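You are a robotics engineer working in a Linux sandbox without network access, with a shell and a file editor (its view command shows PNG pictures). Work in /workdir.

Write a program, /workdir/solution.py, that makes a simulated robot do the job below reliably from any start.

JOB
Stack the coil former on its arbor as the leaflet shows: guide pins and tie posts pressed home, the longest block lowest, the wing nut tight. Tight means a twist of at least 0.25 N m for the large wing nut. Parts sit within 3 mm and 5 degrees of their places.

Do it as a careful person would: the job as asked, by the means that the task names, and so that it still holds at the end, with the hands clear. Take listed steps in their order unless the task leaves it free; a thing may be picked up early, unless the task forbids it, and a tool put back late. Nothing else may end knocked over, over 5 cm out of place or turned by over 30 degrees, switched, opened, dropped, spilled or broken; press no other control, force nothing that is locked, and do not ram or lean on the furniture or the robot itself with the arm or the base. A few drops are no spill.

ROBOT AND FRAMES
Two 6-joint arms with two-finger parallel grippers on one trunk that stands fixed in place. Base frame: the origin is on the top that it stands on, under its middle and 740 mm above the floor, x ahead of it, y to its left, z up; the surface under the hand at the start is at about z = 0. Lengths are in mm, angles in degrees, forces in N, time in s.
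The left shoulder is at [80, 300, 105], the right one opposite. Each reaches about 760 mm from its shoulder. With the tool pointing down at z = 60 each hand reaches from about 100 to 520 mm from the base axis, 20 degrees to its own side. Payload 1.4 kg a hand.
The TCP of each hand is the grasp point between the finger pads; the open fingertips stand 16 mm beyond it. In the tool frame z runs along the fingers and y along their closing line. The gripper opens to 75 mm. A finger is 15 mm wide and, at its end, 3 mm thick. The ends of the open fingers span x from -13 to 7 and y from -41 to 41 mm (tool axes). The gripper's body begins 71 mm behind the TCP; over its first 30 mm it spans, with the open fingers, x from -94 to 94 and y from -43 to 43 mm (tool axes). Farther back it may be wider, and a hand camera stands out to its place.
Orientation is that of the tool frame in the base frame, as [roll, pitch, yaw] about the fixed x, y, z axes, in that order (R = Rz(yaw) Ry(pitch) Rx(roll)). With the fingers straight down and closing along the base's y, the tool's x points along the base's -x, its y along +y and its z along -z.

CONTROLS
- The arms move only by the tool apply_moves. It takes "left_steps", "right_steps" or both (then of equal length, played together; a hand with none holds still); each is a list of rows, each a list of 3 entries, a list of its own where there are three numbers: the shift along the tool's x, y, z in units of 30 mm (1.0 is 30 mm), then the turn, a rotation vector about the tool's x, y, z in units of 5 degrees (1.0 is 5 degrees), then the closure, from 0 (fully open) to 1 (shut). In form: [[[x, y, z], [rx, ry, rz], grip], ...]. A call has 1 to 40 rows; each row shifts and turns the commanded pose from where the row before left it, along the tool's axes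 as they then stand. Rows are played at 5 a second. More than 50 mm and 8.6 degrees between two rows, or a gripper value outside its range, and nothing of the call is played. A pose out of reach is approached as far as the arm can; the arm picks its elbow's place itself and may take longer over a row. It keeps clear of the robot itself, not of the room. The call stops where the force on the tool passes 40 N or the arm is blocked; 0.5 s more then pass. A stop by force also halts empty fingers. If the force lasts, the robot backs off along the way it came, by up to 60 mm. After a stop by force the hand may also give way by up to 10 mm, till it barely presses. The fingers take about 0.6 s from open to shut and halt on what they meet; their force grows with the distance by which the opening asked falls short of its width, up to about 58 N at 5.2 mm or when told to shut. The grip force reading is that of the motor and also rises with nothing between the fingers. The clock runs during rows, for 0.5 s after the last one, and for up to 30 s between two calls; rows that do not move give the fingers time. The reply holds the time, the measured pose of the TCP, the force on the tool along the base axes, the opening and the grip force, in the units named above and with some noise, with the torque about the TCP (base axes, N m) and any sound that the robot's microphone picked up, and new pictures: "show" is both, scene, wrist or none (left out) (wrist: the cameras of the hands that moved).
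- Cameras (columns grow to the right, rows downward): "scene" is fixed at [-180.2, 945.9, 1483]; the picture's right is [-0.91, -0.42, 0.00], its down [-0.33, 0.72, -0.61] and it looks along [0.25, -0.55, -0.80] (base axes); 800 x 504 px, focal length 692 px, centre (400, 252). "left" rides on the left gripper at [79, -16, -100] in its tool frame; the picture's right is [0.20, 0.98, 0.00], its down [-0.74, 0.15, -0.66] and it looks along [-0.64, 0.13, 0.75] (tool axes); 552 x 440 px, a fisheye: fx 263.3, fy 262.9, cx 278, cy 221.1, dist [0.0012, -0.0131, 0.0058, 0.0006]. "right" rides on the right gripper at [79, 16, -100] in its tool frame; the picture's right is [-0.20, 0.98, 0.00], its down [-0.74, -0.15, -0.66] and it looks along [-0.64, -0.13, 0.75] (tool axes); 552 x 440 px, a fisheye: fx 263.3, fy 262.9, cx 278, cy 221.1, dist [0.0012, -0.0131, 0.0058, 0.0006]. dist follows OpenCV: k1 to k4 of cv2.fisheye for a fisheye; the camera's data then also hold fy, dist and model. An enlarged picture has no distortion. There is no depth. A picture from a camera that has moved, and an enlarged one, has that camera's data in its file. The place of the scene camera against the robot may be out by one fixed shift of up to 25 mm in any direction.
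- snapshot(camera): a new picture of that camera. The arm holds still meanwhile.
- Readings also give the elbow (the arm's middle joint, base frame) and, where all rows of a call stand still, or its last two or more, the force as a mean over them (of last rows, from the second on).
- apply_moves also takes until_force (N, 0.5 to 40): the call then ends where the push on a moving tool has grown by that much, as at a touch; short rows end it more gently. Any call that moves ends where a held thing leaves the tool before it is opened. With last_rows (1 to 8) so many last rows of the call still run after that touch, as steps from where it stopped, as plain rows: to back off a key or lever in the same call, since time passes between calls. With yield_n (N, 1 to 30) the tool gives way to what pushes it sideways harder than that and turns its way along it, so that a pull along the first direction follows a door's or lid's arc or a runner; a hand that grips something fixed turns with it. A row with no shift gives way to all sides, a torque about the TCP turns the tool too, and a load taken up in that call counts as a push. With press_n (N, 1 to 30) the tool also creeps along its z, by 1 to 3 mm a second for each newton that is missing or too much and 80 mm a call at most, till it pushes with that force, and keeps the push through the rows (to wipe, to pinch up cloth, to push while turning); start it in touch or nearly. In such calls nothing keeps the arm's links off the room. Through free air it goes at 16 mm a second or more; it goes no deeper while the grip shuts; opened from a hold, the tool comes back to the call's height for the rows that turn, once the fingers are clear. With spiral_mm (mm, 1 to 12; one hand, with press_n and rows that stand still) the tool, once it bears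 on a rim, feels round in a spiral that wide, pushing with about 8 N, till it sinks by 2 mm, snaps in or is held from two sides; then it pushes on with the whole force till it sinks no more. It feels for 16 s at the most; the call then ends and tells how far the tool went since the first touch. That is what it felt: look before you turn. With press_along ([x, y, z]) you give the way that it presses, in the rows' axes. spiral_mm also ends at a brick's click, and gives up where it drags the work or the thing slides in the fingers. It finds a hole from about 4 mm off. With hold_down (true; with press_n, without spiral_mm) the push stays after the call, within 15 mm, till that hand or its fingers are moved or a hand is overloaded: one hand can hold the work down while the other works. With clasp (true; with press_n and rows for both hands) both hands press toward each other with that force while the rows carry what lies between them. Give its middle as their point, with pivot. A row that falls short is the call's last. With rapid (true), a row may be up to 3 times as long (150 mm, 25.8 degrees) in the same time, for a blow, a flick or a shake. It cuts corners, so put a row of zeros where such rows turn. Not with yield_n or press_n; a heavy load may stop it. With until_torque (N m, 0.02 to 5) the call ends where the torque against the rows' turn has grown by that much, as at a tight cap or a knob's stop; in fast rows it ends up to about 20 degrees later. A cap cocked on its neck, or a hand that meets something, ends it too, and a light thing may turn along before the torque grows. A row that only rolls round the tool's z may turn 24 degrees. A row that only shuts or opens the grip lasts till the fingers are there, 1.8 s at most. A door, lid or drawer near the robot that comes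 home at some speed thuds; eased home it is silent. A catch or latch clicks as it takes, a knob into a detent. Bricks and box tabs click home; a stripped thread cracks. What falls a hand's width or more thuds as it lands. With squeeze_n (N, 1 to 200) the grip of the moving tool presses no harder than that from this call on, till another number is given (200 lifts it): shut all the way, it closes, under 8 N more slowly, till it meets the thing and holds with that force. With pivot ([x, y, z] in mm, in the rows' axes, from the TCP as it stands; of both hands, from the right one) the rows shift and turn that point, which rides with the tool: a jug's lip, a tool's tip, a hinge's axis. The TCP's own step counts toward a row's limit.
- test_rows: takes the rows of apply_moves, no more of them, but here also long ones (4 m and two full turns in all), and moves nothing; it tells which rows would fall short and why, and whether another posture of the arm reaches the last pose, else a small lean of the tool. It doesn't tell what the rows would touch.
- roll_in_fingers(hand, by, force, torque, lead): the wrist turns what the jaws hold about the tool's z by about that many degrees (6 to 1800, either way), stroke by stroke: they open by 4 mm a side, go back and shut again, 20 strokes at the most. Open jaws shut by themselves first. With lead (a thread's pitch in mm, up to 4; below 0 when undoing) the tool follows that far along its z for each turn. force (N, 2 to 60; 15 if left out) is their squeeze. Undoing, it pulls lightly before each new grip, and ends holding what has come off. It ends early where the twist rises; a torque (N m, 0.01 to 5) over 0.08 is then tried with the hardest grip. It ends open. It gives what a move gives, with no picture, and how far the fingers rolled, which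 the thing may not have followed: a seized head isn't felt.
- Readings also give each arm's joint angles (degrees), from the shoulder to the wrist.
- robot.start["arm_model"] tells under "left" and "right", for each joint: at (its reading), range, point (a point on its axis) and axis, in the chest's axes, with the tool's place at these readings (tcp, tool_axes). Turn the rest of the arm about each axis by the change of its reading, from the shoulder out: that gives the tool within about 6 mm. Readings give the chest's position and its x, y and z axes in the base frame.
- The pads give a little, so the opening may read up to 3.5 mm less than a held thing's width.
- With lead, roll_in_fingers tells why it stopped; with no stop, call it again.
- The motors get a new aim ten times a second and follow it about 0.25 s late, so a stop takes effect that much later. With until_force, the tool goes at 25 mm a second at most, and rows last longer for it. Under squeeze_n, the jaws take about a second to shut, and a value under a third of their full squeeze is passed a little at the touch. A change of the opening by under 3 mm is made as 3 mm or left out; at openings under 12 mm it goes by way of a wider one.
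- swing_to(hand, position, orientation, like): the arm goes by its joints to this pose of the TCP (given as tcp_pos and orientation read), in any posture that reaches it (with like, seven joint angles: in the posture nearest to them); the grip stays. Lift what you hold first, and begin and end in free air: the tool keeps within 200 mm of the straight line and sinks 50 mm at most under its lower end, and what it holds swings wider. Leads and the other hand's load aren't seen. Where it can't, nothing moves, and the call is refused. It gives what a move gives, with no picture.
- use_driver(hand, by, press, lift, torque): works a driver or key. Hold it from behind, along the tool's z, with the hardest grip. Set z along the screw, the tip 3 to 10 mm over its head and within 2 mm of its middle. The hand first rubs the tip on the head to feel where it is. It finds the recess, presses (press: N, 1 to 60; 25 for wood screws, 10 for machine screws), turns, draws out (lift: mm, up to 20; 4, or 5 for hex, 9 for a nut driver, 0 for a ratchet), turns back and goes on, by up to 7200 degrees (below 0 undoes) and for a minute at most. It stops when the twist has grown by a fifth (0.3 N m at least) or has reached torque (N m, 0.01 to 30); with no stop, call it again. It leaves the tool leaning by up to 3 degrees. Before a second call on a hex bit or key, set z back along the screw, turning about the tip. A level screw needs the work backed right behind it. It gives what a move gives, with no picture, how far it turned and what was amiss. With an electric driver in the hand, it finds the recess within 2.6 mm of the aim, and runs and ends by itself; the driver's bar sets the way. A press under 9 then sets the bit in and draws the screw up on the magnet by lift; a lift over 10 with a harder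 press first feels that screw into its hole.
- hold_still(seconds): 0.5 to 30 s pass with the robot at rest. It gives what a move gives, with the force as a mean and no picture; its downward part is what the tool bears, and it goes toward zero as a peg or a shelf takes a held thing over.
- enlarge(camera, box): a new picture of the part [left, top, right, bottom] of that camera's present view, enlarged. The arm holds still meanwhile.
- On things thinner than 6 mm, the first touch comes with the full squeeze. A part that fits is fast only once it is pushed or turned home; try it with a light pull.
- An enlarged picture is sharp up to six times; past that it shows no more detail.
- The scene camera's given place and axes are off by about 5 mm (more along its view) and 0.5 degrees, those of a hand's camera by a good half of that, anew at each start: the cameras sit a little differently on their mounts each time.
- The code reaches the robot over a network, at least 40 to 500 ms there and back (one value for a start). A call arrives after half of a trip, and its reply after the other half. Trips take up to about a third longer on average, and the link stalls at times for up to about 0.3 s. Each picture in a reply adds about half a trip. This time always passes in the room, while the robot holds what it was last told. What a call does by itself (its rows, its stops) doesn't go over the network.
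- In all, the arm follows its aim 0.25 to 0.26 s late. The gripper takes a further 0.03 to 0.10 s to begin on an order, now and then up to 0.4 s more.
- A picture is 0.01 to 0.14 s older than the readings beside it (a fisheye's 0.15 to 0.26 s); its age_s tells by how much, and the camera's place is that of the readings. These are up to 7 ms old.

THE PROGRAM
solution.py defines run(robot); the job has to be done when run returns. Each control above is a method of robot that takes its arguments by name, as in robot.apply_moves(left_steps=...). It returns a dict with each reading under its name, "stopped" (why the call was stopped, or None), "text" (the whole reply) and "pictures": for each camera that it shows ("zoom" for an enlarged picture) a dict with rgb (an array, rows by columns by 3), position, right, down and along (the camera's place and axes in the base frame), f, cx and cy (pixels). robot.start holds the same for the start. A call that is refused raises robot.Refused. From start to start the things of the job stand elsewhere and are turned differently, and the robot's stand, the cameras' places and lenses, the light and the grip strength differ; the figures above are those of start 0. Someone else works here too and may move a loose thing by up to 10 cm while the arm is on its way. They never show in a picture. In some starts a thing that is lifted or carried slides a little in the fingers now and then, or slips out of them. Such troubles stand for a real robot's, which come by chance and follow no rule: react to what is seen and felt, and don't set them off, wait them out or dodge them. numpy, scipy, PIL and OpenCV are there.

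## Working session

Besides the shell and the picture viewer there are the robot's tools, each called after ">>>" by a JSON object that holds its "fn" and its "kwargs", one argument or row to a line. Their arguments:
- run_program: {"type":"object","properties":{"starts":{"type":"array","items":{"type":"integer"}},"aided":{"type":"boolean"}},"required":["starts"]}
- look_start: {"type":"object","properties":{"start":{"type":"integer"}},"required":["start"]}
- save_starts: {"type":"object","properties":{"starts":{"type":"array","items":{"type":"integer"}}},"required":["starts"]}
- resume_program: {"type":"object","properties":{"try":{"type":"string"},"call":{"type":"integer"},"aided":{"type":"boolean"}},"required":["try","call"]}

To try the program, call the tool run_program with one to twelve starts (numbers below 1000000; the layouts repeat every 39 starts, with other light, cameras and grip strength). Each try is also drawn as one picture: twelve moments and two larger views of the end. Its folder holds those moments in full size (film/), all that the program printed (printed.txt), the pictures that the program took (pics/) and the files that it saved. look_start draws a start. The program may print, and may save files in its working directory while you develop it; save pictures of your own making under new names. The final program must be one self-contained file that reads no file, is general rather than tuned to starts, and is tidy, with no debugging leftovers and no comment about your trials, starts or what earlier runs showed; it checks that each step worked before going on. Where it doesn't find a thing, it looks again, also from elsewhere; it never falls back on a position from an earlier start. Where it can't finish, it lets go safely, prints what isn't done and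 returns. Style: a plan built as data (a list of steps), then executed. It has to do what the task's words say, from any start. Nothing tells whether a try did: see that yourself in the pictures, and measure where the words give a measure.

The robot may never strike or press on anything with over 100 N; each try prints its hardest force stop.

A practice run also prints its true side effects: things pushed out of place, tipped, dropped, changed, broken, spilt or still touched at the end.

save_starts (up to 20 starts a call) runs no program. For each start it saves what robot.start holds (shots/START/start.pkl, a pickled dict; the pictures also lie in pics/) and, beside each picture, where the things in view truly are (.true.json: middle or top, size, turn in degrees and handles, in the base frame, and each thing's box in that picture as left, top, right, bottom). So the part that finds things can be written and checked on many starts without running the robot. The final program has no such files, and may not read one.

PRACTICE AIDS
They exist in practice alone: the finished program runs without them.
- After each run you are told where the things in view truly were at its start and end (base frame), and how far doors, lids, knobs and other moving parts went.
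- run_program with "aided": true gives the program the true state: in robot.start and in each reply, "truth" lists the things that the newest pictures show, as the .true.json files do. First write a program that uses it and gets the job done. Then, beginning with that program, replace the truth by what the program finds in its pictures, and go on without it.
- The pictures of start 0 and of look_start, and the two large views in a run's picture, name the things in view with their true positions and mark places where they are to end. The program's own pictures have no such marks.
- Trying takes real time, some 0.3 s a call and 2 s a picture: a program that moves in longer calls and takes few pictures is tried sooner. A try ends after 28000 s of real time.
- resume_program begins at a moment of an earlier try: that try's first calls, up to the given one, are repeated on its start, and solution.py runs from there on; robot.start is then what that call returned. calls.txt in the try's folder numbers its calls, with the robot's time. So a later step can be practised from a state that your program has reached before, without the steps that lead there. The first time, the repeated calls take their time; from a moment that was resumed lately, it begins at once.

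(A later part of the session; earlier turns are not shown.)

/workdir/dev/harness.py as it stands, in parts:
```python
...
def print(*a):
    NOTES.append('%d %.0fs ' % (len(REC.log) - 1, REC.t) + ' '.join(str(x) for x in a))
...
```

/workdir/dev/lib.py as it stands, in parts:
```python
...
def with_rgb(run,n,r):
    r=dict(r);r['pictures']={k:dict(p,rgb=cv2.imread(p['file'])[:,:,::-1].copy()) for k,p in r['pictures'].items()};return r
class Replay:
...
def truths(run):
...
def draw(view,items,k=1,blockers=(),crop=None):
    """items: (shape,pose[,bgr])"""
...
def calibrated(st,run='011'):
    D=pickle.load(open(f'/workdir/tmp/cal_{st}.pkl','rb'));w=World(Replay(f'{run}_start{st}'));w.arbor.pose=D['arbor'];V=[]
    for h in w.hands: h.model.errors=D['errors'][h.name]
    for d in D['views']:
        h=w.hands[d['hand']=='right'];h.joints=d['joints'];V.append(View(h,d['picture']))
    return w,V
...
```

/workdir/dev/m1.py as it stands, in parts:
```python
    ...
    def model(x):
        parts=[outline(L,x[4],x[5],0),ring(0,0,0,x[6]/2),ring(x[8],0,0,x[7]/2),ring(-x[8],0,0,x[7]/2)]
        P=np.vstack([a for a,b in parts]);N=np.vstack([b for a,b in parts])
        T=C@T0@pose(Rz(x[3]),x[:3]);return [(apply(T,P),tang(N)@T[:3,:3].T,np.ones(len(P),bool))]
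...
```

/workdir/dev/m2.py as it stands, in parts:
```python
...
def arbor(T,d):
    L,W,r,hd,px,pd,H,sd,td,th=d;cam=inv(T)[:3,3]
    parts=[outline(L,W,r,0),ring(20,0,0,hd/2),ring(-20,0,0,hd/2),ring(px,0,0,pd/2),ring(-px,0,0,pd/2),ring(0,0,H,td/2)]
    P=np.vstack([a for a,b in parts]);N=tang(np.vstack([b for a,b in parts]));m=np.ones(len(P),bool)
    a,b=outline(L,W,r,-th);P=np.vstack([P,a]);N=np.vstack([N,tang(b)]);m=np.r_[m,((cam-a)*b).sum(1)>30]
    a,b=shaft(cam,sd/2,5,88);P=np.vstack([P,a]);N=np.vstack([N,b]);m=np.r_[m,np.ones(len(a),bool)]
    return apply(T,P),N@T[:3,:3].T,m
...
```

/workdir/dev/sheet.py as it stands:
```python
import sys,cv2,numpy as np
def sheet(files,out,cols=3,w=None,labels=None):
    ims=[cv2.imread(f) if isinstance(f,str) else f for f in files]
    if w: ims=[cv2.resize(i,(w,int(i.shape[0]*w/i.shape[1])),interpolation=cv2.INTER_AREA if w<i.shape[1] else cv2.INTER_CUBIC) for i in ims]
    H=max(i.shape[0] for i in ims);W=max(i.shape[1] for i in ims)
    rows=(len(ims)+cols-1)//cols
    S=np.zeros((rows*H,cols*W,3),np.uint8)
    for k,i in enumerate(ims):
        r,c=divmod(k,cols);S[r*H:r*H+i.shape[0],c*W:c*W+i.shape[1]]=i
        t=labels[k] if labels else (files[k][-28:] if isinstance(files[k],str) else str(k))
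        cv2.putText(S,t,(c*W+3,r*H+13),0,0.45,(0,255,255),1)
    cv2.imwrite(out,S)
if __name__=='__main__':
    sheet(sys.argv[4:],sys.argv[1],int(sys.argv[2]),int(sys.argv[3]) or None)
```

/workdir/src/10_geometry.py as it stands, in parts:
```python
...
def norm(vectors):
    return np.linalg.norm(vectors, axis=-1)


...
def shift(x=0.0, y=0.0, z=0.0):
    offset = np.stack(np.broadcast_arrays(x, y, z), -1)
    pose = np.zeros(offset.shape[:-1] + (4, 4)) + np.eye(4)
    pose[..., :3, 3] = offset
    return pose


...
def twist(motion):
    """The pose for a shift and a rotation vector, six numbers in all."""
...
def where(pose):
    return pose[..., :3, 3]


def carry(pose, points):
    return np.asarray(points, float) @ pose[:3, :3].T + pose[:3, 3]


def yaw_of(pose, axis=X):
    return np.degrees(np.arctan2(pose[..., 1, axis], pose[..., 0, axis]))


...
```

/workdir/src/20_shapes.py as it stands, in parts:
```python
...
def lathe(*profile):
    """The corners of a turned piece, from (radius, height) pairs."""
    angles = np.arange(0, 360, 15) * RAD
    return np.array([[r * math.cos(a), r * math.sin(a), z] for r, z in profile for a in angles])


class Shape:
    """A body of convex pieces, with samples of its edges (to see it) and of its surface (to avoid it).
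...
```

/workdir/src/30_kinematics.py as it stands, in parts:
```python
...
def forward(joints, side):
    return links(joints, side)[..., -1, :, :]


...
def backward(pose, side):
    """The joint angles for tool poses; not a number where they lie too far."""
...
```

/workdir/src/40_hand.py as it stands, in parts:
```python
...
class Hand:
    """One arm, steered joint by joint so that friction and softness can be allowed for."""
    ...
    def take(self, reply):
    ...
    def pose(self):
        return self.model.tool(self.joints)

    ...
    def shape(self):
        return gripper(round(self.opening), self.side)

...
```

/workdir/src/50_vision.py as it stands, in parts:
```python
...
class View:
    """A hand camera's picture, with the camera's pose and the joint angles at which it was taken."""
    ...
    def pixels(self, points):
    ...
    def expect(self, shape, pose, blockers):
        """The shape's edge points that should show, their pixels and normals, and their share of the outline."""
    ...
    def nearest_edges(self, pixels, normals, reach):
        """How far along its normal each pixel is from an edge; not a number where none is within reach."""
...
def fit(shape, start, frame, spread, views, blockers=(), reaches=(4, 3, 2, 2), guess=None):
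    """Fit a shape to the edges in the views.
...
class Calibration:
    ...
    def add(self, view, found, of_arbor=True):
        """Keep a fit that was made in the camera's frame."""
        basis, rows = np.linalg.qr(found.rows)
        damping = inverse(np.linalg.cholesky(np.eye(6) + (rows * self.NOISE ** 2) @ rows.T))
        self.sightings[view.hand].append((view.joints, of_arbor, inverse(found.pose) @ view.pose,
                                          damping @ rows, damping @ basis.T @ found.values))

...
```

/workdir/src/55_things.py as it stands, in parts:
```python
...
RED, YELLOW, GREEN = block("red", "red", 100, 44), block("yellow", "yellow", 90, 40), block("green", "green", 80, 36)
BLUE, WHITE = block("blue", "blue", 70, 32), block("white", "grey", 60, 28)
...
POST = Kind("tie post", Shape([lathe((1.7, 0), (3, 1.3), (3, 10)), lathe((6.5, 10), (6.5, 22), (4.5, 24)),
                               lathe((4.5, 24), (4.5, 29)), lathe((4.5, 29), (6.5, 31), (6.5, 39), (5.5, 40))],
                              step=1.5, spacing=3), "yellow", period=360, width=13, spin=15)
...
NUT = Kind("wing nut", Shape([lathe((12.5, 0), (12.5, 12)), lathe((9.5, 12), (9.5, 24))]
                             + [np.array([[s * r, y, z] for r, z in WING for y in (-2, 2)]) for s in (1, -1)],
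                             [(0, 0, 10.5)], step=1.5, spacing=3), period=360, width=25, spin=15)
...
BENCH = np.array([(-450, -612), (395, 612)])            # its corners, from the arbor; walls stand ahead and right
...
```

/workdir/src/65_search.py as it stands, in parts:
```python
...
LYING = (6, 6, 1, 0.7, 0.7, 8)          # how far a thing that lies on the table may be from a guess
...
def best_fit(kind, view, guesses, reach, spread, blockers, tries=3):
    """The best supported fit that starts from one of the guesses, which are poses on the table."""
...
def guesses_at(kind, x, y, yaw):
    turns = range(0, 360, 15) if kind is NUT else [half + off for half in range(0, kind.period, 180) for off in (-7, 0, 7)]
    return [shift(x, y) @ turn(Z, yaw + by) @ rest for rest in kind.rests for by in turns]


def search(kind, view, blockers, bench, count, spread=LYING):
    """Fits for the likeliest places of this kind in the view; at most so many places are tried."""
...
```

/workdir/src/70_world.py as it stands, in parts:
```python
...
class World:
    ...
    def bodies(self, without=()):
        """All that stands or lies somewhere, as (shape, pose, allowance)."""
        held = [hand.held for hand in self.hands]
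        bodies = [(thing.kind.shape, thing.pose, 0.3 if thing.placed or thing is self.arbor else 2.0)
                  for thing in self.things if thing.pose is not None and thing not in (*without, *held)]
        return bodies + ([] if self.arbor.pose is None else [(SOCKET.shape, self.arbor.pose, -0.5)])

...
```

>>> {"fn": "run_program", "kwargs": {
  "starts": [132,133,134,135]
}}

```text
start 132: the program ran to its end; ended at 452 s after 162 calls; force stops 0; side effects: none; picture: runs/013_start132/film.png
truly, at the start (base frame, mm): cheek plate middle [181.0, 397.0, 17.0], turned 12.0 degrees; red former block middle [175.0, -422.0, 6.0], turned 159.0 degrees; cheek plate middle [200.0, 311.0, 17.0], turned 12.0 degrees; yellow former block middle [487.0, -356.0, 6.0], turned -57.0 degrees; cheek plate middle [218.0, 226.0, 17.0], turned 12.0 degrees; green former block middle [424.0, -30.0, 6.0], turned -172.0 degrees; cheek plate middle [318.0, 426.0, 17.0], turned 12.0 degrees; blue former block middle [54.0, -151.0, 6.0], turned 23.0 degrees; cheek plate middle [337.0, 340.0, 17.0], turned 12.0 degrees; white former block middle [258.0, -232.0, 6.0], turned -13.0 degrees; cheek plate middle [355.0, 255.0, 17.0], turned 12.0 degrees; guide pin middle [384.0, -169.0, 59.0], turned -121.0 degrees; guide pin middle [426.0, -195.0, 59.0], turned -121.0 degrees; brass tie post middle [159.0, -23.0, 7.0], turned -124.0 degrees; brass tie post middle [281.0, -125.0, 7.0], turned 66.0 degrees; large wing nut middle [442.0, -103.0, 11.0], turned -94.0 degrees
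truly, at the end (base frame, mm): cheek plate middle [181.0, 397.0, 17.0], turned 12.0 degrees; red former block middle [175.0, -422.0, 6.0], turned 159.0 degrees; cheek plate middle [200.0, 311.0, 17.0], turned 12.0 degrees; yellow former block middle [487.0, -356.0, 6.0], turned -57.0 degrees; cheek plate middle [218.0, 226.0, 17.0], turned 12.0 degrees; green former block middle [424.0, -30.0, 6.0], turned -172.0 degrees; cheek plate middle [318.0, 426.0, 17.0], turned 12.0 degrees; blue former block middle [54.0, -151.0, 6.0], turned 23.0 degrees; cheek plate middle [337.0, 340.0, 17.0], turned 12.0 degrees; cheek plate middle [355.0, 255.0, 17.0], turned 12.0 degrees; guide pin middle [384.0, -169.0, 59.0], turned -121.0 degrees; guide pin middle [426.0, -195.0, 59.0], turned -121.0 degrees; brass tie post middle [159.0, -23.0, 7.0], turned -124.0 degrees; brass tie post middle [281.0, -125.0, 7.0], turned 66.0 degrees; large wing nut middle [442.0, -103.0, 11.0], turned -94.0 degrees; former leaflet middle [610.0, -25.0, 133.0], turned -89.0 degrees
162 450s lost [] | wall 546 cpu 120

start 133: the program ran to its end; ended at 317 s after 124 calls; force stops 0; side effects: none; picture: runs/013_start133/film.png
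truly, at the start (base frame, mm): cheek plate middle [345.0, 313.0, 17.0], turned -4.0 degrees; red former block middle [529.0, -426.0, 6.0], turned 85.0 degrees; cheek plate middle [339.0, 226.0, 17.0], turned -4.0 degrees; yellow former block middle [324.0, -331.0, 6.0], turned 141.0 degrees; cheek plate middle [333.0, 138.0, 17.0], turned -4.0 degrees; green former block middle [367.0, -480.0, 6.0], turned -113.0 degrees; cheek plate middle [484.0, 304.0, 17.0], turned -4.0 degrees; blue former block middle [213.0, -201.0, 6.0], turned 58.0 degrees; cheek plate middle [478.0, 217.0, 17.0], turned -4.0 degrees; white former block middle [325.0, -219.0, 6.0], turned -29.0 degrees; cheek plate middle [473.0, 129.0, 17.0], turned -4.0 degrees; guide pin middle [407.0, -207.0, 59.0], turned -89.0 degrees; guide pin middle [457.0, -206.0, 59.0], turned -89.0 degrees; brass tie post middle [438.0, -45.0, 7.0], turned -78.0 degrees; brass tie post middle [570.0, -236.0, 7.0], turned 180.0 degrees; large wing nut middle [213.0, 136.0, 11.0], turned 42.0 degrees
truly, at the end (base frame, mm): cheek plate middle [345.0, 313.0, 17.0], turned -4.0 degrees; red former block middle [529.0, -426.0, 6.0], turned 85.0 degrees; cheek plate middle [339.0, 226.0, 17.0], turned -4.0 degrees; yellow former block middle [324.0, -331.0, 6.0], turned 141.0 degrees; cheek plate middle [333.0, 138.0, 17.0], turned -4.0 degrees; green former block middle [367.0, -480.0, 6.0], turned -113.0 degrees; cheek plate middle [484.0, 304.0, 17.0], turned -4.0 degrees; blue former block middle [213.0, -201.0, 6.0], turned 58.0 degrees; cheek plate middle [478.0, 217.0, 17.0], turned -4.0 degrees; white former block middle [325.0, -219.0, 6.0], turned -29.0 degrees; cheek plate middle [473.0, 129.0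, 17.0], turned -4.0 degrees; guide pin middle [407.0, -207.0, 59.0], turned -89.0 degrees; guide pin middle [457.0, -206.0, 59.0], turned -89.0 degrees; brass tie post middle [438.0, -45.0, 7.0], turned -78.0 degrees; brass tie post middle [570.0, -236.0, 7.0], turned 180.0 degrees; large wing nut middle [213.0, 136.0, 11.0], turned 42.0 degrees
124 315s lost [] | wall 351 cpu 37

start 134: the program ran to its end; ended at 178 s after 74 calls; force stops 0; side effects: none; picture: runs/013_start134/film.png
truly, at the start (base frame, mm): cheek plate middle [364.0, 351.0, 17.0], turned -1.0 degrees; red former block middle [483.0, -78.0, 6.0], turned 5.0 degrees; cheek plate middle [362.0, 263.0, 17.0], turned -1.0 degrees; yellow former block middle [530.0, -286.0, 6.0], turned 20.0 degrees; cheek plate middle [360.0, 176.0, 17.0], turned -1.0 degrees; green former block middle [387.0, -208.0, 6.0], turned 67.0 degrees; cheek plate middle [504.0, 348.0, 17.0], turned -1.0 degrees; blue former block middle [166.0, -182.0, 6.0], turned 104.0 degrees; cheek plate middle [502.0, 260.0, 17.0], turned -1.0 degrees; white former block middle [281.0, -264.0, 6.0], turned -114.0 degrees; cheek plate middle [500.0, 172.0, 17.0], turned -1.0 degrees; guide pin middle [453.0, -175.0, 59.0], turned -85.0 degrees; guide pin middle [503.0, -171.0, 59.0], turned -85.0 degrees; brass tie post middle [259.0, 67.0, 7.0], turned -47.0 degrees; brass tie post middle [236.0, 208.0, 7.0], turned -159.0 degrees; large wing nut middle [188.0, 26.0, 11.0], turned 145.0 degrees
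truly, at the end (base frame, mm): cheek plate middle [364.0, 351.0, 17.0], turned -1.0 degrees; red former block middle [483.0, -78.0, 6.0], turned 5.0 degrees; cheek plate middle [362.0, 263.0, 17.0], turned -1.0 degrees; yellow former block middle [530.0, -286.0, 6.0], turned 20.0 degrees; cheek plate middle [360.0, 176.0, 17.0], turned -1.0 degrees; green former block middle [387.0, -208.0, 6.0], turned 67.0 degrees; cheek plate middle [504.0, 348.0, 17.0], turned -1.0 degrees; blue former block middle [166.0, -182.0, 6.0], turned 104.0 degrees; cheek plate middle [502.0, 260.0, 17.0], turned -1.0 degrees; white former block middle [281.0, -264.0, 6.0], turned -114.0 degrees; cheek plate middle [500.0, 172.0, 17.0], turned -1.0 degrees; guide pin middle [453.0, -175.0, 59.0], turned -85.0 degrees; guide pin middle [503.0, -171.0, 59.0], turned -85.0 degrees; brass tie post middle [259.0, 67.0, 7.0], turned -47.0 degrees; brass tie post middle [236.0, 208.0, 7.0], turned -159.0 degrees; large wing nut middle [188.0, 26.0, 11.0], turned 145.0 degrees
74 177s lost [] | wall 229 cpu 43

start 135: the program ran to its end; ended at 225 s after 81 calls; force stops 0; side effects: none; picture: runs/013_start135/film.png
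truly, at the start (base frame, mm): cheek plate middle [244.0, 339.0, 17.0], turned 20.0 degrees; red former block middle [572.0, -262.0, 6.0], turned 149.0 degrees; cheek plate middle [273.0, 256.0, 17.0], turned 20.0 degrees; yellow former block middle [208.0, 40.0, 6.0], turned 73.0 degrees; cheek plate middle [303.0, 173.0, 17.0], turned 20.0 degrees; green former block middle [486.0, -105.0, 6.0], turned 168.0 degrees; cheek plate middle [376.0, 385.0, 17.0], turned 20.0 degrees; blue former block middle [205.0, -357.0, 6.0], turned -176.0 degrees; cheek plate middle [405.0, 303.0, 17.0], turned 20.0 degrees; white former block middle [453.0, -334.0, 6.0], turned -8.0 degrees; cheek plate middle [435.0, 220.0, 17.0], turned 20.0 degrees; guide pin middle [347.0, -175.0, 59.0], turned -86.0 degrees; guide pin middle [397.0, -171.0, 59.0], turned -86.0 degrees; brass tie post middle [189.0, -259.0, 7.0], turned 9.0 degrees; brass tie post middle [452.0, 23.0, 7.0], turned 106.0 degrees; large wing nut middle [157.0, -122.0, 11.0], turned -55.0 degrees
truly, at the end (base frame, mm): cheek plate middle [244.0, 339.0, 17.0], turned 20.0 degrees; red former block middle [572.0, -262.0, 6.0], turned 149.0 degrees; cheek plate middle [273.0, 256.0, 17.0], turned 20.0 degrees; yellow former block middle [208.0, 40.0, 6.0], turned 73.0 degrees; cheek plate middle [303.0, 173.0, 17.0], turned 20.0 degrees; green former block middle [486.0, -105.0, 6.0], turned 168.0 degrees; cheek plate middle [376.0, 385.0, 17.0], turned 20.0 degrees; blue former block middle [205.0, -357.0, 6.0], turned -176.0 degrees; cheek plate middle [405.0, 303.0, 17.0], turned 20.0 degrees; white former block middle [453.0, -334.0, 6.0], turned -8.0 degrees; cheek plate middle [435.0, 220.0, 17.0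], turned 20.0 degrees; guide pin middle [347.0, -175.0, 59.0], turned -86.0 degrees; guide pin middle [397.0, -171.0, 59.0], turned -86.0 degrees; brass tie post middle [189.0, -259.0, 7.0], turned 9.0 degrees; brass tie post middle [452.0, 23.0, 7.0], turned 106.0 degrees; large wing nut middle [157.0, -122.0, 11.0], turned -55.0 degrees
81 223s lost [] | wall 272 cpu 47
```

```bash
cd /workdir; for s in 132 133 134 135; do echo == $s; cut -c1-150 runs/013_start$s/notes.txt | tail -22; done
```

```text
== 132
52 124s locate wing nut [ 440. -111.   11.] 0.54 1.0 0.92
53 124s locate tie post [164. -25.   4.] 0.84 1.0 1.32
57 135s locate wing nut [730. 550.  10.] 0.2 1.0 1.14
66 160s locate wing nut [-13. 279.  13.] 0.4 1.0 1.1
72 179s locate wing nut [ 437. -115.   11.] 0.53 1.0 0.94
76 189s locate wing nut [ 442. -107.   12.] 0.47 0.8 0.64
79 197s locate wing nut [-89. 429.  13.] 0.28 1.0 0.86
87 224s locate wing nut [ 451. -116.   11.] 0.38 1.0 0.66
94 244s locate wing nut [ 435. -115.   11.] 0.55 1.0 0.91
100 261s locate wing nut [ 453. -105.   12.] 0.49 1.0 0.6
101 261s locate wing nut [679. 173.  18.] 0.45 0.76 1.0
108 287s locate wing nut [-98. 437.  13.] 0.25 0.78 1.01
109 287s locate wing nut [-97. 548.  13.] 0.26 1.0 0.88
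119 324s locate wing nut [  36. -376.   11.] 0.38 0.81 1.21
125 344s locate wing nut [ 448. -104.   10.] 0.31 1.0 0.72
129 355s locate wing nut [ 438. -116.   12.] 0.47 1.0 0.92
132 362s locate wing nut [ 445. -116.   11.] 0.45 1.0 0.97
139 383s locate wing nut [-30.  -4.  13.] 0.44 1.0 1.0
143 395s locate wing nut [-88. 601.  13.] 0.34 1.0 0.78
149 410s locate wing nut [ 438. -123.   13.] 0.38 0.82 0.96
162 450s locate wing nut [ 449. -117.   10.] 0.56 1.0 0.94
162 450s lost []
== 133
32 93s ready [401.23 -40.95  44.  ] [190.61  60.55  -0.64  -0.21  30.    -0.85]
35 99s locate plate [542. 291.  16.] 0.28 0.83 1.01
36 99s locate pin block [294. -94.  15.] 0.53 1.0 1.14
37 99s locate wing nut [230. 133.  12.] 0.48 1.0 1.05
38 99s locate wing nut [-39. -24.  11.] 0.47 0.99 0.78
39 99s locate tie post [317. 280.   7.] 0.26 0.76 1.34
40 99s locate tie post [535. 265.   6.] 0.33 0.66 1.35
41 99s locate tie post [316. 280.   6.] 0.27 0.75 1.34
44 112s locate plate [ 525. -427.   16.] 0.26 0.92 2.63
45 112s locate tie post [ 575. -246.    4.] 0.75 1.0 1.21
46 112s pin 0.83
47 112s pin 0.77
51 127s locate plate [362. 313.  11.] 0.88 1.0 0.67
52 127s locate wing nut [549. 562.  13.] 0.3 0.57 0.41
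55 136s locate wing nut [226. 133.  10.] 0.58 1.0 0.77
67 171s locate tie post [-54. 207.   7.] 0.28 1.0 0.5
124 315s locate tie post [453. -55.   4.] 0.64 0.87 1.53
124 315s lost []
== 134
32 81s ready [385.13  17.55  44.  ] [193.13  -0.23  -0.92   0.05  30.46   0.35]
36 91s locate plate [497. 173.  13.] 0.84 0.82 1.07
37 91s locate pin block [274. -32.  10.] 0.46 1.0 0.47
38 91s locate pin block [ 477. -173.   11.] 0.74 1.0 1.36
39 91s locate tie post [256.  69.   4.] 0.71 1.0 0.87
40 91s locate tie post [234. 208.   4.] 0.51 1.0 0.96
41 91s locate tie post [233. 210.   4.] 0.51 1.0 0.95
42 91s pin 0.77
43 91s pin 0.78
47 104s locate wing nut [185.  26.  11.] 0.44 1.0 0.88
48 104s locate tie post [232. 206.   4.] 0.76 1.0 1.05
56 124s locate wing nut [179.  31.  10.] 0.38 1.0 1.04
63 144s locate wing nut [767. 245.  13.] 0.17 1.0 0.87
66 152s locate wing nut [185.  26.   9.] 0.43 1.0 1.04
74 177s locate wing nut [186.  25.  11.] 0.61 1.0 0.88
74 177s lost []
== 135
32 87s ready [387.13 -33.73  44.  ] [197.17  75.71  -0.05   0.    30.25  -0.27]
35 95s locate plate [433. 223.  16.] 0.95 1.0 1.26
36 95s locate plate [403. 305.  16.] 0.91 1.0 1.27
37 95s locate pin block [ 376. -170.   10.] 0.68 1.0 1.06
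38 95s pin 0.72
42 108s locate plate [370. 383.  14.] 0.81 1.0 1.19
43 108s locate plate [298. 173.  13.] 0.52 0.64 0.97
50 130s locate plate [318. 184.  14.] 0.43 0.79 0.39
54 140s locate plate [300. 173.  15.] 0.91 1.0 1.27
55 140s locate wing nut [ 157. -123.   11.] 0.49 1.0 0.96
56 140s locate tie post [ 192. -259.    3.] 0.69 0.88 0.89
65 171s locate tie post [453.  22.   5.] 0.77 1.0 0.92
66 171s pin 0.85
81 223s locate wing nut [ 161. -124.   12.] 0.66 1.0 0.96
81 223s lost []
```

```bash
cd /workdir; cat >> dev/lib.py <<'E'
def run_views(run,ns=None):
    """views of a logged run with its final calibration, by call number; things from world.pkl"""
    D=pickle.load(open(f'/workdir/runs/{run}/world.pkl','rb'));R=Replay(run);H={n:Hand(R,n) for n in('left','right')};V={}
    for h,e in zip(H.values(),D['errors']): h.model.errors=e
    for n,(nm,a,r) in enumerate(R.log):
        if nm in('apply_moves','swing_to'):
            h=H[a['hand'] if nm=='swing_to' else 'left' if 'left_steps' in a else 'right']
            if nm=='swing_to': h.aim=backward(h.reading,h.side)
            else:
                T=forward(h.aim,h.side)
                for s,w,g in a[h.name+'_steps']: T=T@twist(np.r_[np.array(s)*30,np.array(w)*5])
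                h.aim=backward(T,h.side)
            if not isinstance(r,str): h.take(r)
        elif nm in('snapshot','enlarge') and (ns is None or n in ns):
            V[n]=View(H[a['camera']],list(with_rgb(run,n,r)['pictures'].values())[0])
    return V,D['things']
E
cat > tmp/a.py <<'E'
exec(open('dev/lib.py').read())
ims=[]
for st,ns in((132,(52,72,94,129,162)),(133,(37,55)),(134,(47,56,74)),(135,(55,81))):
    V,T=run_views(f'013_start{st}',ns);P=dict(T)['wing nut']
    for n in ns:
        v=V[n];c=carry(P,NUT.shape.middle);F=best_fit(NUT,v,guesses_at(NUT,*c[:2],0),10,LYING,[],8)
        im=draw(v,[(NUT.shape,F.pose)],1,[],(carry(F.pose,NUT.shape.middle),300));ims.append(im)
        print(st,n,round(F.support,2),np.degrees(np.arccos(F.pose[2,2])).round(),np.degrees(np.arctan2(F.pose[2,1],-F.pose[2,0])).round(),yaw_of(F.pose,Z).round())
sheet(ims,'tmp/s.png',4)
E
python3 tmp/a.py
```

```text
132 52 0.43 91.0 64.0 179.0
132 72 0.4 91.0 64.0 179.0
132 94 0.53 90.0 64.0 177.0
132 129 0.35 91.0 64.0 180.0
132 162 0.34 90.0 64.0 179.0
133 37 0.32 91.0 64.0 -47.0
133 55 0.47 92.0 116.0 -46.0
134 47 0.29 91.0 64.0 57.0
134 56 0.29 91.0 64.0 46.0
134 74 0.56 91.0 63.0 56.0
135 55 0.33 91.0 64.0 -148.0
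135 81 0.66 92.0 64.0 -146.0
```

View /workdir/tmp/s.png

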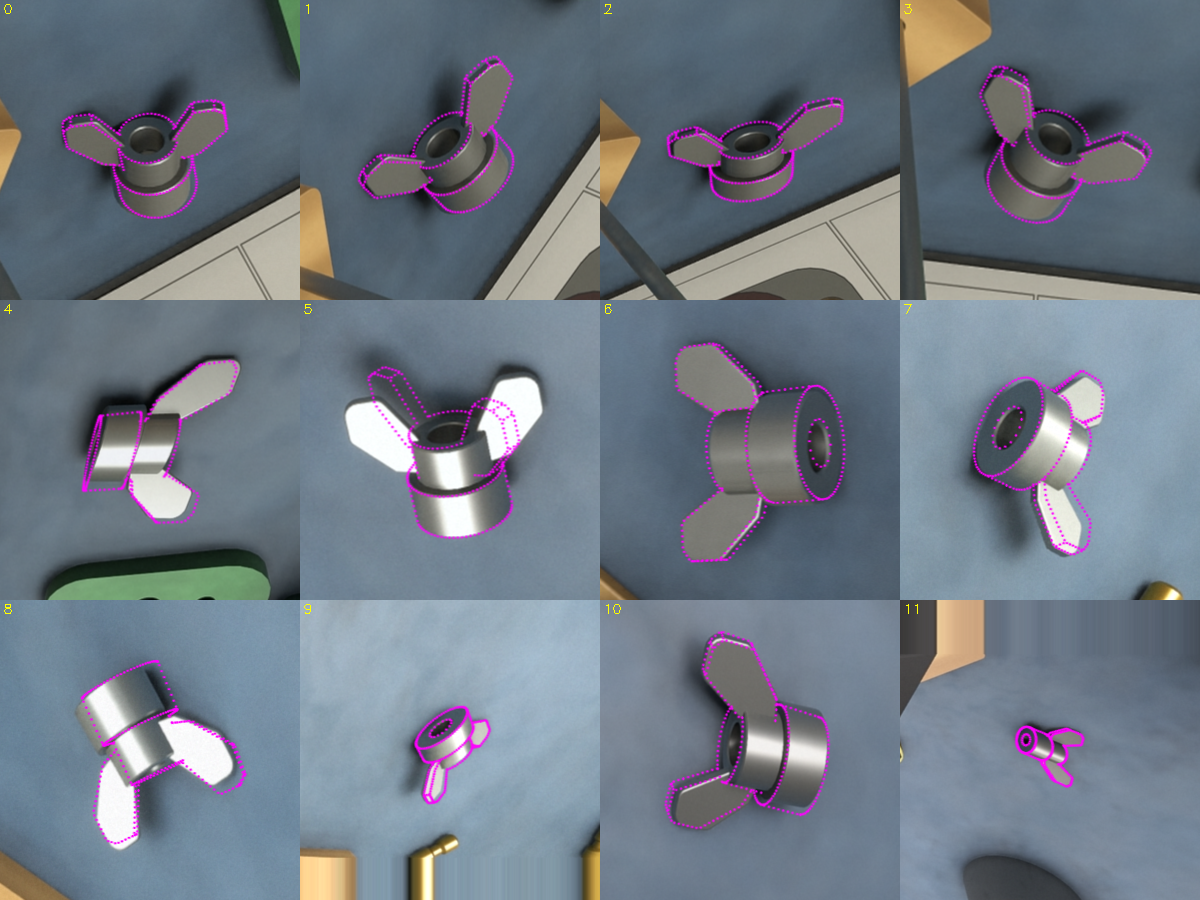

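```bash
cd /workdir; cat > tmp/a.py <<'E'
exec(open('dev/lib.py').read())
def nut(p):
    r1,h1,r2,h2,t,b=p[:6];W=np.r_[p[6:].reshape(-1,2)]
    return Shape([lathe((r1,0),(r1,h1)),lathe((r2,h1),(r2,h2))]+[np.array([[s*r,y,z] for r,z in W for y in(-t,t)]) for s in(1,-1)],[(0,0,b)],step=1.5)
p=np.r_[12.5,12,9.5,24,2,10.5,np.array([(8,13),(15,16),(24.7,26),(24.7,34),(22,36),(15.5,36),(6.5,23)]).ravel()]
D=[];S=nut(p)
for st,ns in((132,(52,72,94,129,162)),(133,(55,)),(134,(47,56)),(135,(55,))):
    V,T=run_views(f'013_start{st}',ns);P=dict(T)['wing nut']
    for n in ns:
        v=V[n];c=carry(P,NUT.shape.middle);F=best_fit(NUT,v,guesses_at(NUT,*c[:2],0),10,LYING,[],8);D.append([v,F.pose])
def refit(S,reaches):
    for d in D: d[1]=fit(S,d[1],shift(*carry(d[1],S.middle)),(3,3,3,5,5,5),[d[0]],[],reaches).pose
def cost(S):
    c=[]
    for v,P in D:
        F=fit(S,P,shift(*carry(P,S.middle)),(3,3,3,5,5,5),[v],[],(3,))
        _,px,nn,_=v.expect(S,F.pose,[]);o=v.nearest_edges(px,nn,4);c.append(np.nan_to_num(np.minimum(abs(o),2.5),nan=2.5).mean())
    return np.mean(c)
refit(S,(10,8,6,4,3));best=cost(S);print(best)
for step in(.6,.4,.3,.15):
    for i in range(len(p)):
        for s in(1,-1):
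            moved=False
            while True:
                q=p.copy();q[i]+=s*step;c=cost(nut(q))
                if c<best-1e-3: best=c;p=q;moved=True
                else: break
            if moved: break
    refit(nut(p),(5,3));best=cost(nut(p));print(best,p)
S=nut(p)
for v,P in D: print(round(fit(S,P,shift(*carry(P,S.middle)),(3,3,3,5,5,5),[v],[]).support,2),np.degrees(np.arccos(P[2,2])).round(),np.degrees(np.arctan2(P[2,1],-P[2,0])).round(),carry(P,S.corners)[:,2].min().round(1))
sheet([draw(v,[(S,P)],1.3,[],(carry(P,S.middle),330)) for v,P in D[2:8]],'tmp/s.png',3)
E
time python3 tmp/a.py
```

```text
1.0047410587760979
0.8731756389285612 [12.5 12.  10.1 23.4  2.  11.1  8.  13.  15.6 16.  24.7 26.  24.7 34.6 21.4 36.  15.5 36.   7.1 23. ]
0.7253427491180487 [12.5 12.   9.7 23.   1.6 11.9  8.  13.  16.  16.  25.1 25.6 24.7 34.2 21.4 36.  15.5 36.   7.1 22.6]
0.7090031119970388 [12.5 12.   9.7 23.   1.6 11.9  8.  13.  16.  16.  25.1 25.6 24.7 34.2 21.4 36.  15.5 35.7  6.8 22.6]
0.6595744840906617 [12.5  12.    9.7  23.    1.45 11.9   8.   13.   16.   16.   25.1  25.6  25.   34.05 21.25 36.   15.35 35.7   6.8  22.6 ]
0.89 92.0 67.0 -7.2
0.87 92.0 68.0 -8.9
0.82 92.0 67.0 -9.0
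0.84 92.0 68.0 -9.2
0.76 90.0 68.0 -8.1
0.74 91.0 113.0 -7.1
0.73 91.0 67.0 -7.5
0.64 90.0 67.0 -13.7
0.67 88.0 68.0 -3.7
real	0m22.606s
user	0m21.148s
sys	0m0.742s
```

View /workdir/tmp/s.png

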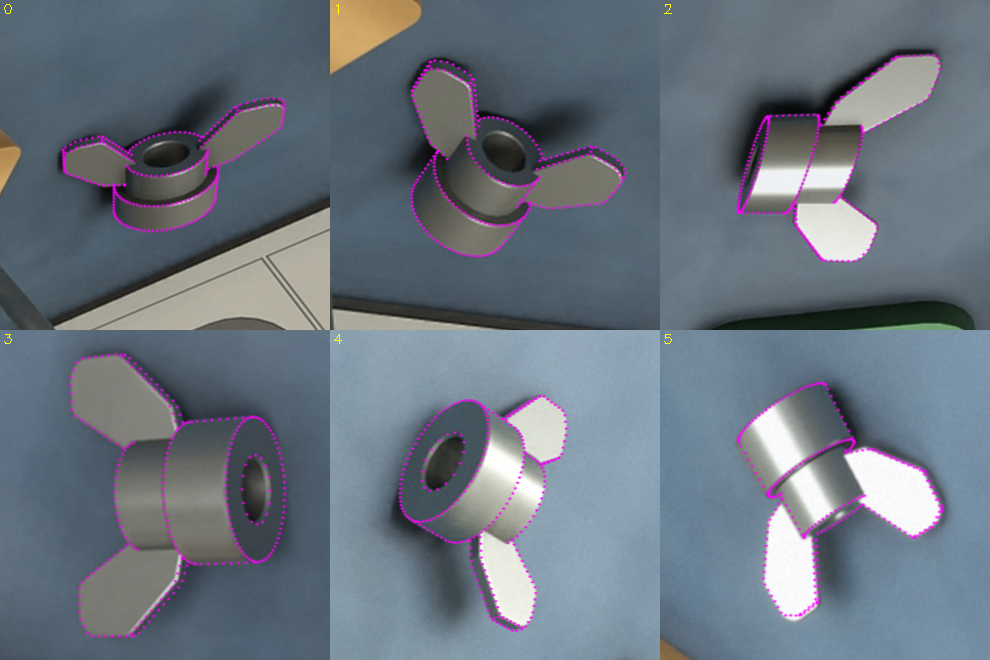

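```bash
cd /workdir; python3 - <<'E'
import json,glob,numpy as np,collections
for nm in('large wing nut','brass tie post','guide pin'):
    c=collections.Counter()
    for f in glob.glob('/workdir/shots/*/pics/000_scene.true.json'):
        for t in json.load(open(f))['things']:
            if t['name']==nm: c[str((t['size'],t.get('tilt'),t['foot_top_z']))]+=1
    print(nm,c.most_common(6))
E
cat > tmp/a.py <<'E'
exec(open('dev/lib.py').read())
def post(p):
    r0,c0,h0,r1,h1,h2,r2,h3,h4,r3,h5,r4=p
    return Shape([lathe((r0-c0,0),(r0,c0),(r0,h0)),lathe((r1,h0),(r1,h1),(r2,h2)),lathe((r2,h2),(r2,h3)),lathe((r2,h3),(r3,h4),(r3,h5),(r4,40))],step=1.5)
p=np.array([3,1.3,10,6.5,22,24,4.5,29,31,6.5,39,5.5])
D=[];S=post(p)
for st,ns in((132,(53,)),(133,(45,124)),(134,(39,40,48)),(135,(56,65))):
    V,T=run_views(f'013_start{st}',ns)
    for n in ns:
        v=V[n];P=min((P for k,P in T if k=='tie post'),key=lambda P:norm(v.pixels(where(P))-276));c=carry(P,POST.shape.middle);F=best_fit(POST,v,guesses_at(POST,*c[:2],yaw_of(P,Z)),10,LYING,[],8);D.append([v,F.pose])
def refit(S,reaches):
    for d in D: d[1]=fit(S,d[1],shift(*carry(d[1],S.middle)),(3,3,3,2,2,5),[d[0]],[],reaches).pose
def cost(S):
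    c=[]
    for v,P in D:
        F=fit(S,P,shift(*carry(P,S.middle)),(3,3,3,2,2,5),[v],[],(3,))
        _,px,nn,_=v.expect(S,F.pose,[]);o=v.nearest_edges(px,nn,4);c.append(np.nan_to_num(np.minimum(abs(o),2.5),nan=2.5).mean())
    return np.mean(c)
refit(S,(10,8,6,4,3));best=cost(S);print(best)
for step in(.6,.4,.3,.15):
    for i in range(len(p)):
        for s in(1,-1):
            moved=False
            while True:
                q=p.copy();q[i]+=s*step;c=cost(post(q))
                if c<best-1e-3: best=c;p=q;moved=True
                else: break
            if moved: break
    refit(post(p),(5,3));best=cost(post(p))
print(best,p)
S=post(p)
print([(round(fit(S,P,shift(*carry(P,S.middle)),(3,3,3,5,5,5),[v],[]).support,2),carry(P,S.middle)[2].round(1),norm(v.eye-where(P)).round()) for v,P in D])
sheet([draw(v,[(S,P)],1.5,[],(carry(P,S.middle),300)) for v,P in D],'tmp/s.png',4)
E
python3 tmp/a.py | sed 's/np.float64//g'
```

```text
large wing nut [('([50.0, 25.0, 36.0], 91, [-10.0, 33.0])', 28), ('([50.0, 25.0, 36.0], 103, [-6.0, 27.0])', 6), ('([50.0, 25.0, 36.0], 103, [-5.0, 27.0])', 4)]
brass tie post [('([13.0, 13.0, 40.0], 90, [0.0, 13.0])', 72), ('([13.0, 13.0, 40.0], 90, [-1.0, 14.0])', 2)]
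guide pin [('([6.0, 6.0, 108.0], 2, [5.0, 113.0])', 72), ('([6.0, 6.0, 108.0], 0, [5.0, 113.0])', 2), ('([6.0, 6.0, 108.0], 4, [5.0, 113.0])', 2)]
0.589357489535166
0.4912237399499223 [ 3.    1.3   9.65  6.5  22.   23.85  4.5  29.   31.    6.5  39.    5.1 ]
[((0.87), (1.9), (327.0)), ((0.85), (-2.8), (406.0)), ((0.78), (-0.3), (332.0)), ((0.83), (-0.7), (319.0)), ((0.8), (-1.4), (323.0)), ((0.8), (-1.5), (494.0)), ((0.75), (1.7), (319.0)), ((0.81), (0.6), (413.0))]
```

View /workdir/tmp/s.png

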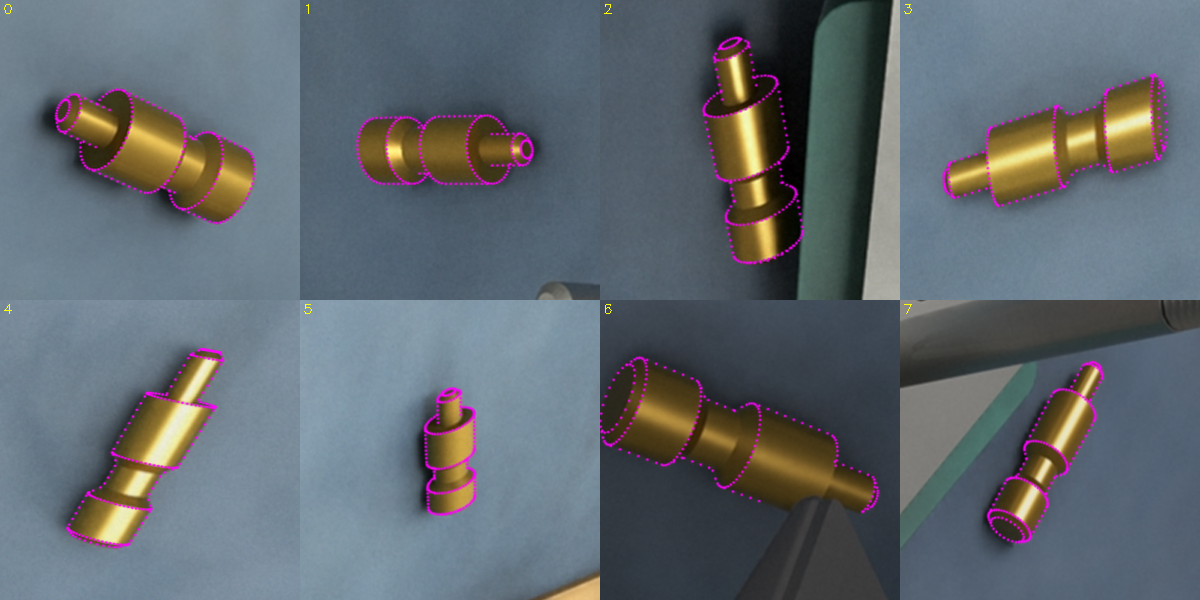

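```bash
cd /workdir; cat > tmp/a.py <<'E'
exec(open('dev/lib.py').read())
seen=set()
for r in sorted(glob.glob('runs/0*/log.pkl')):
    try: L=pickle.load(open(r,'rb'))
    except Exception: continue
    for e in L:
        rep=e[-1]
        if isinstance(rep,dict):
            for t in rep.get('truth') or []:
                if isinstance(t,dict) and t['name'] not in seen and not re.search('former block|cheek|guide|tie|nut',t['name']): seen.add(t['name']);print(t)
for st in(129,130,131):
    w,V=calibrated(st);T=truths(f'011_start{st}');B=w.arbor.pose
    for kind,name in((RED,'red former block'),(YELLOW,'yellow former block'),(GREEN,'green former block'),(WHITE,'white former block')):
        C=[F for v in V for F in search(kind,v,[],BENCH+where(B)[:2],2) if F.support>.8]
        if not C: continue
        P=max(C,key=lambda F:F.support).pose;F=fit(kind.shape,P,P,(9,9,9,3,3,9),V,w.bodies()[:1],(5,4,3,2));print(st,kind.name,where(F.pose),round(F.support,2),[t['centre'] for t in T.get(name,[])][:1])
E
python3 tmp/a.py; grep -ho "former arbor[^;]*" -r runs/*/printed.txt | sort | uniq | head -3
```

```text
Traceback (most recent call last):
  File "/workdir/tmp/a.py", line 7, in <module>
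    rep=e[-1]
        ~^^^^
KeyError: -1
```

```bash
cd /workdir; sed -i 's/rep=e\[-1\]/rep=e if isinstance(e,dict) else e[-1]/' tmp/a.py; python3 tmp/a.py; grep -l "former arbor" -r shots/*/pics/*.true.json | head -3; cat start0/pics/000_scene.json | head -c 600
```

```text
{'name': 'post block', 'centre': [280.0, -90.0, 8.0], 'size': [90.0, 40.0, 16.0], 'yaw': -90.0, 'tilt': 0, 'foot_top_z': [0.0, 16.0]}
{'name': 'pin block', 'centre': [358.0, -263.0, 15.0], 'size': [40.0, 85.0, 30.0], 'yaw': -98.0, 'tilt': 0, 'foot_top_z': [0.0, 30.0]}
{'name': 'former arbor', 'centre': [335.0, -85.0, 86.0], 'size': [166.0, 56.0, 164.0], 'yaw': -90.0, 'tilt': 0, 'foot_top_z': [4.0, 168.0]}
{'name': 'ribbed plate rest', 'centre': [323.0, 221.0, 7.0], 'size': [260.0, 250.0, 14.0], 'yaw': -116.0, 'tilt': 0, 'foot_top_z': [0.0, 14.0]}
129 red block [ 422.1  -434.88   -5.76] 0.68 [[420.0, -423.0, 6.0]]
129 yellow block [ 476.09 -302.83   -4.69] 0.63 [[472.0, -293.0, 6.0]]
129 green block [ 461.48 -135.83   -4.53] 0.76 [[455.0, -127.0, 6.0]]
129 white block [ 321.66 -241.02   -5.97] 0.63 [[317.0, -232.0, 6.0]]
130 red block [ 278.2  -449.54   -5.81] 0.51 [[266.0, -448.0, 6.0]]
130 yellow block [393.51  20.38  -4.08] 0.64 [[382.0, 15.0, 6.0]]
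130 green block [ 387.58 -442.41   -6.2 ] 0.45 [[373.0, -441.0, 6.0]]
130 white block [ 262.69 -329.25   -2.27] 0.25 [[256.0, -328.0, 6.0]]
131 red block [ 529.88 -238.67   -3.78] 0.63 [[538.0, -234.0, 6.0]]
131 yellow block [ 441.11 -379.86   -3.76] 0.51 [[451.0, -374.0, 6.0]]
131 green block [ 437.96 -151.19   -4.7 ] 0.67 [[444.0, -145.0, 6.0]]
131 white block [190.61  42.79  -2.57] 0.45 [[195.0, 47.0, 6.0]]
{"position": [-180.2, 945.9, 1483.0], "right": [-0.9086, -0.4177, 0.0], "down": [-0.3323, 0.7229, -0.6058], "along": [0.253, -0.5505, -0.7956], "f": 692.4, "cx": 400.0, "cy": 252.0, "age_s": 0.048}
```

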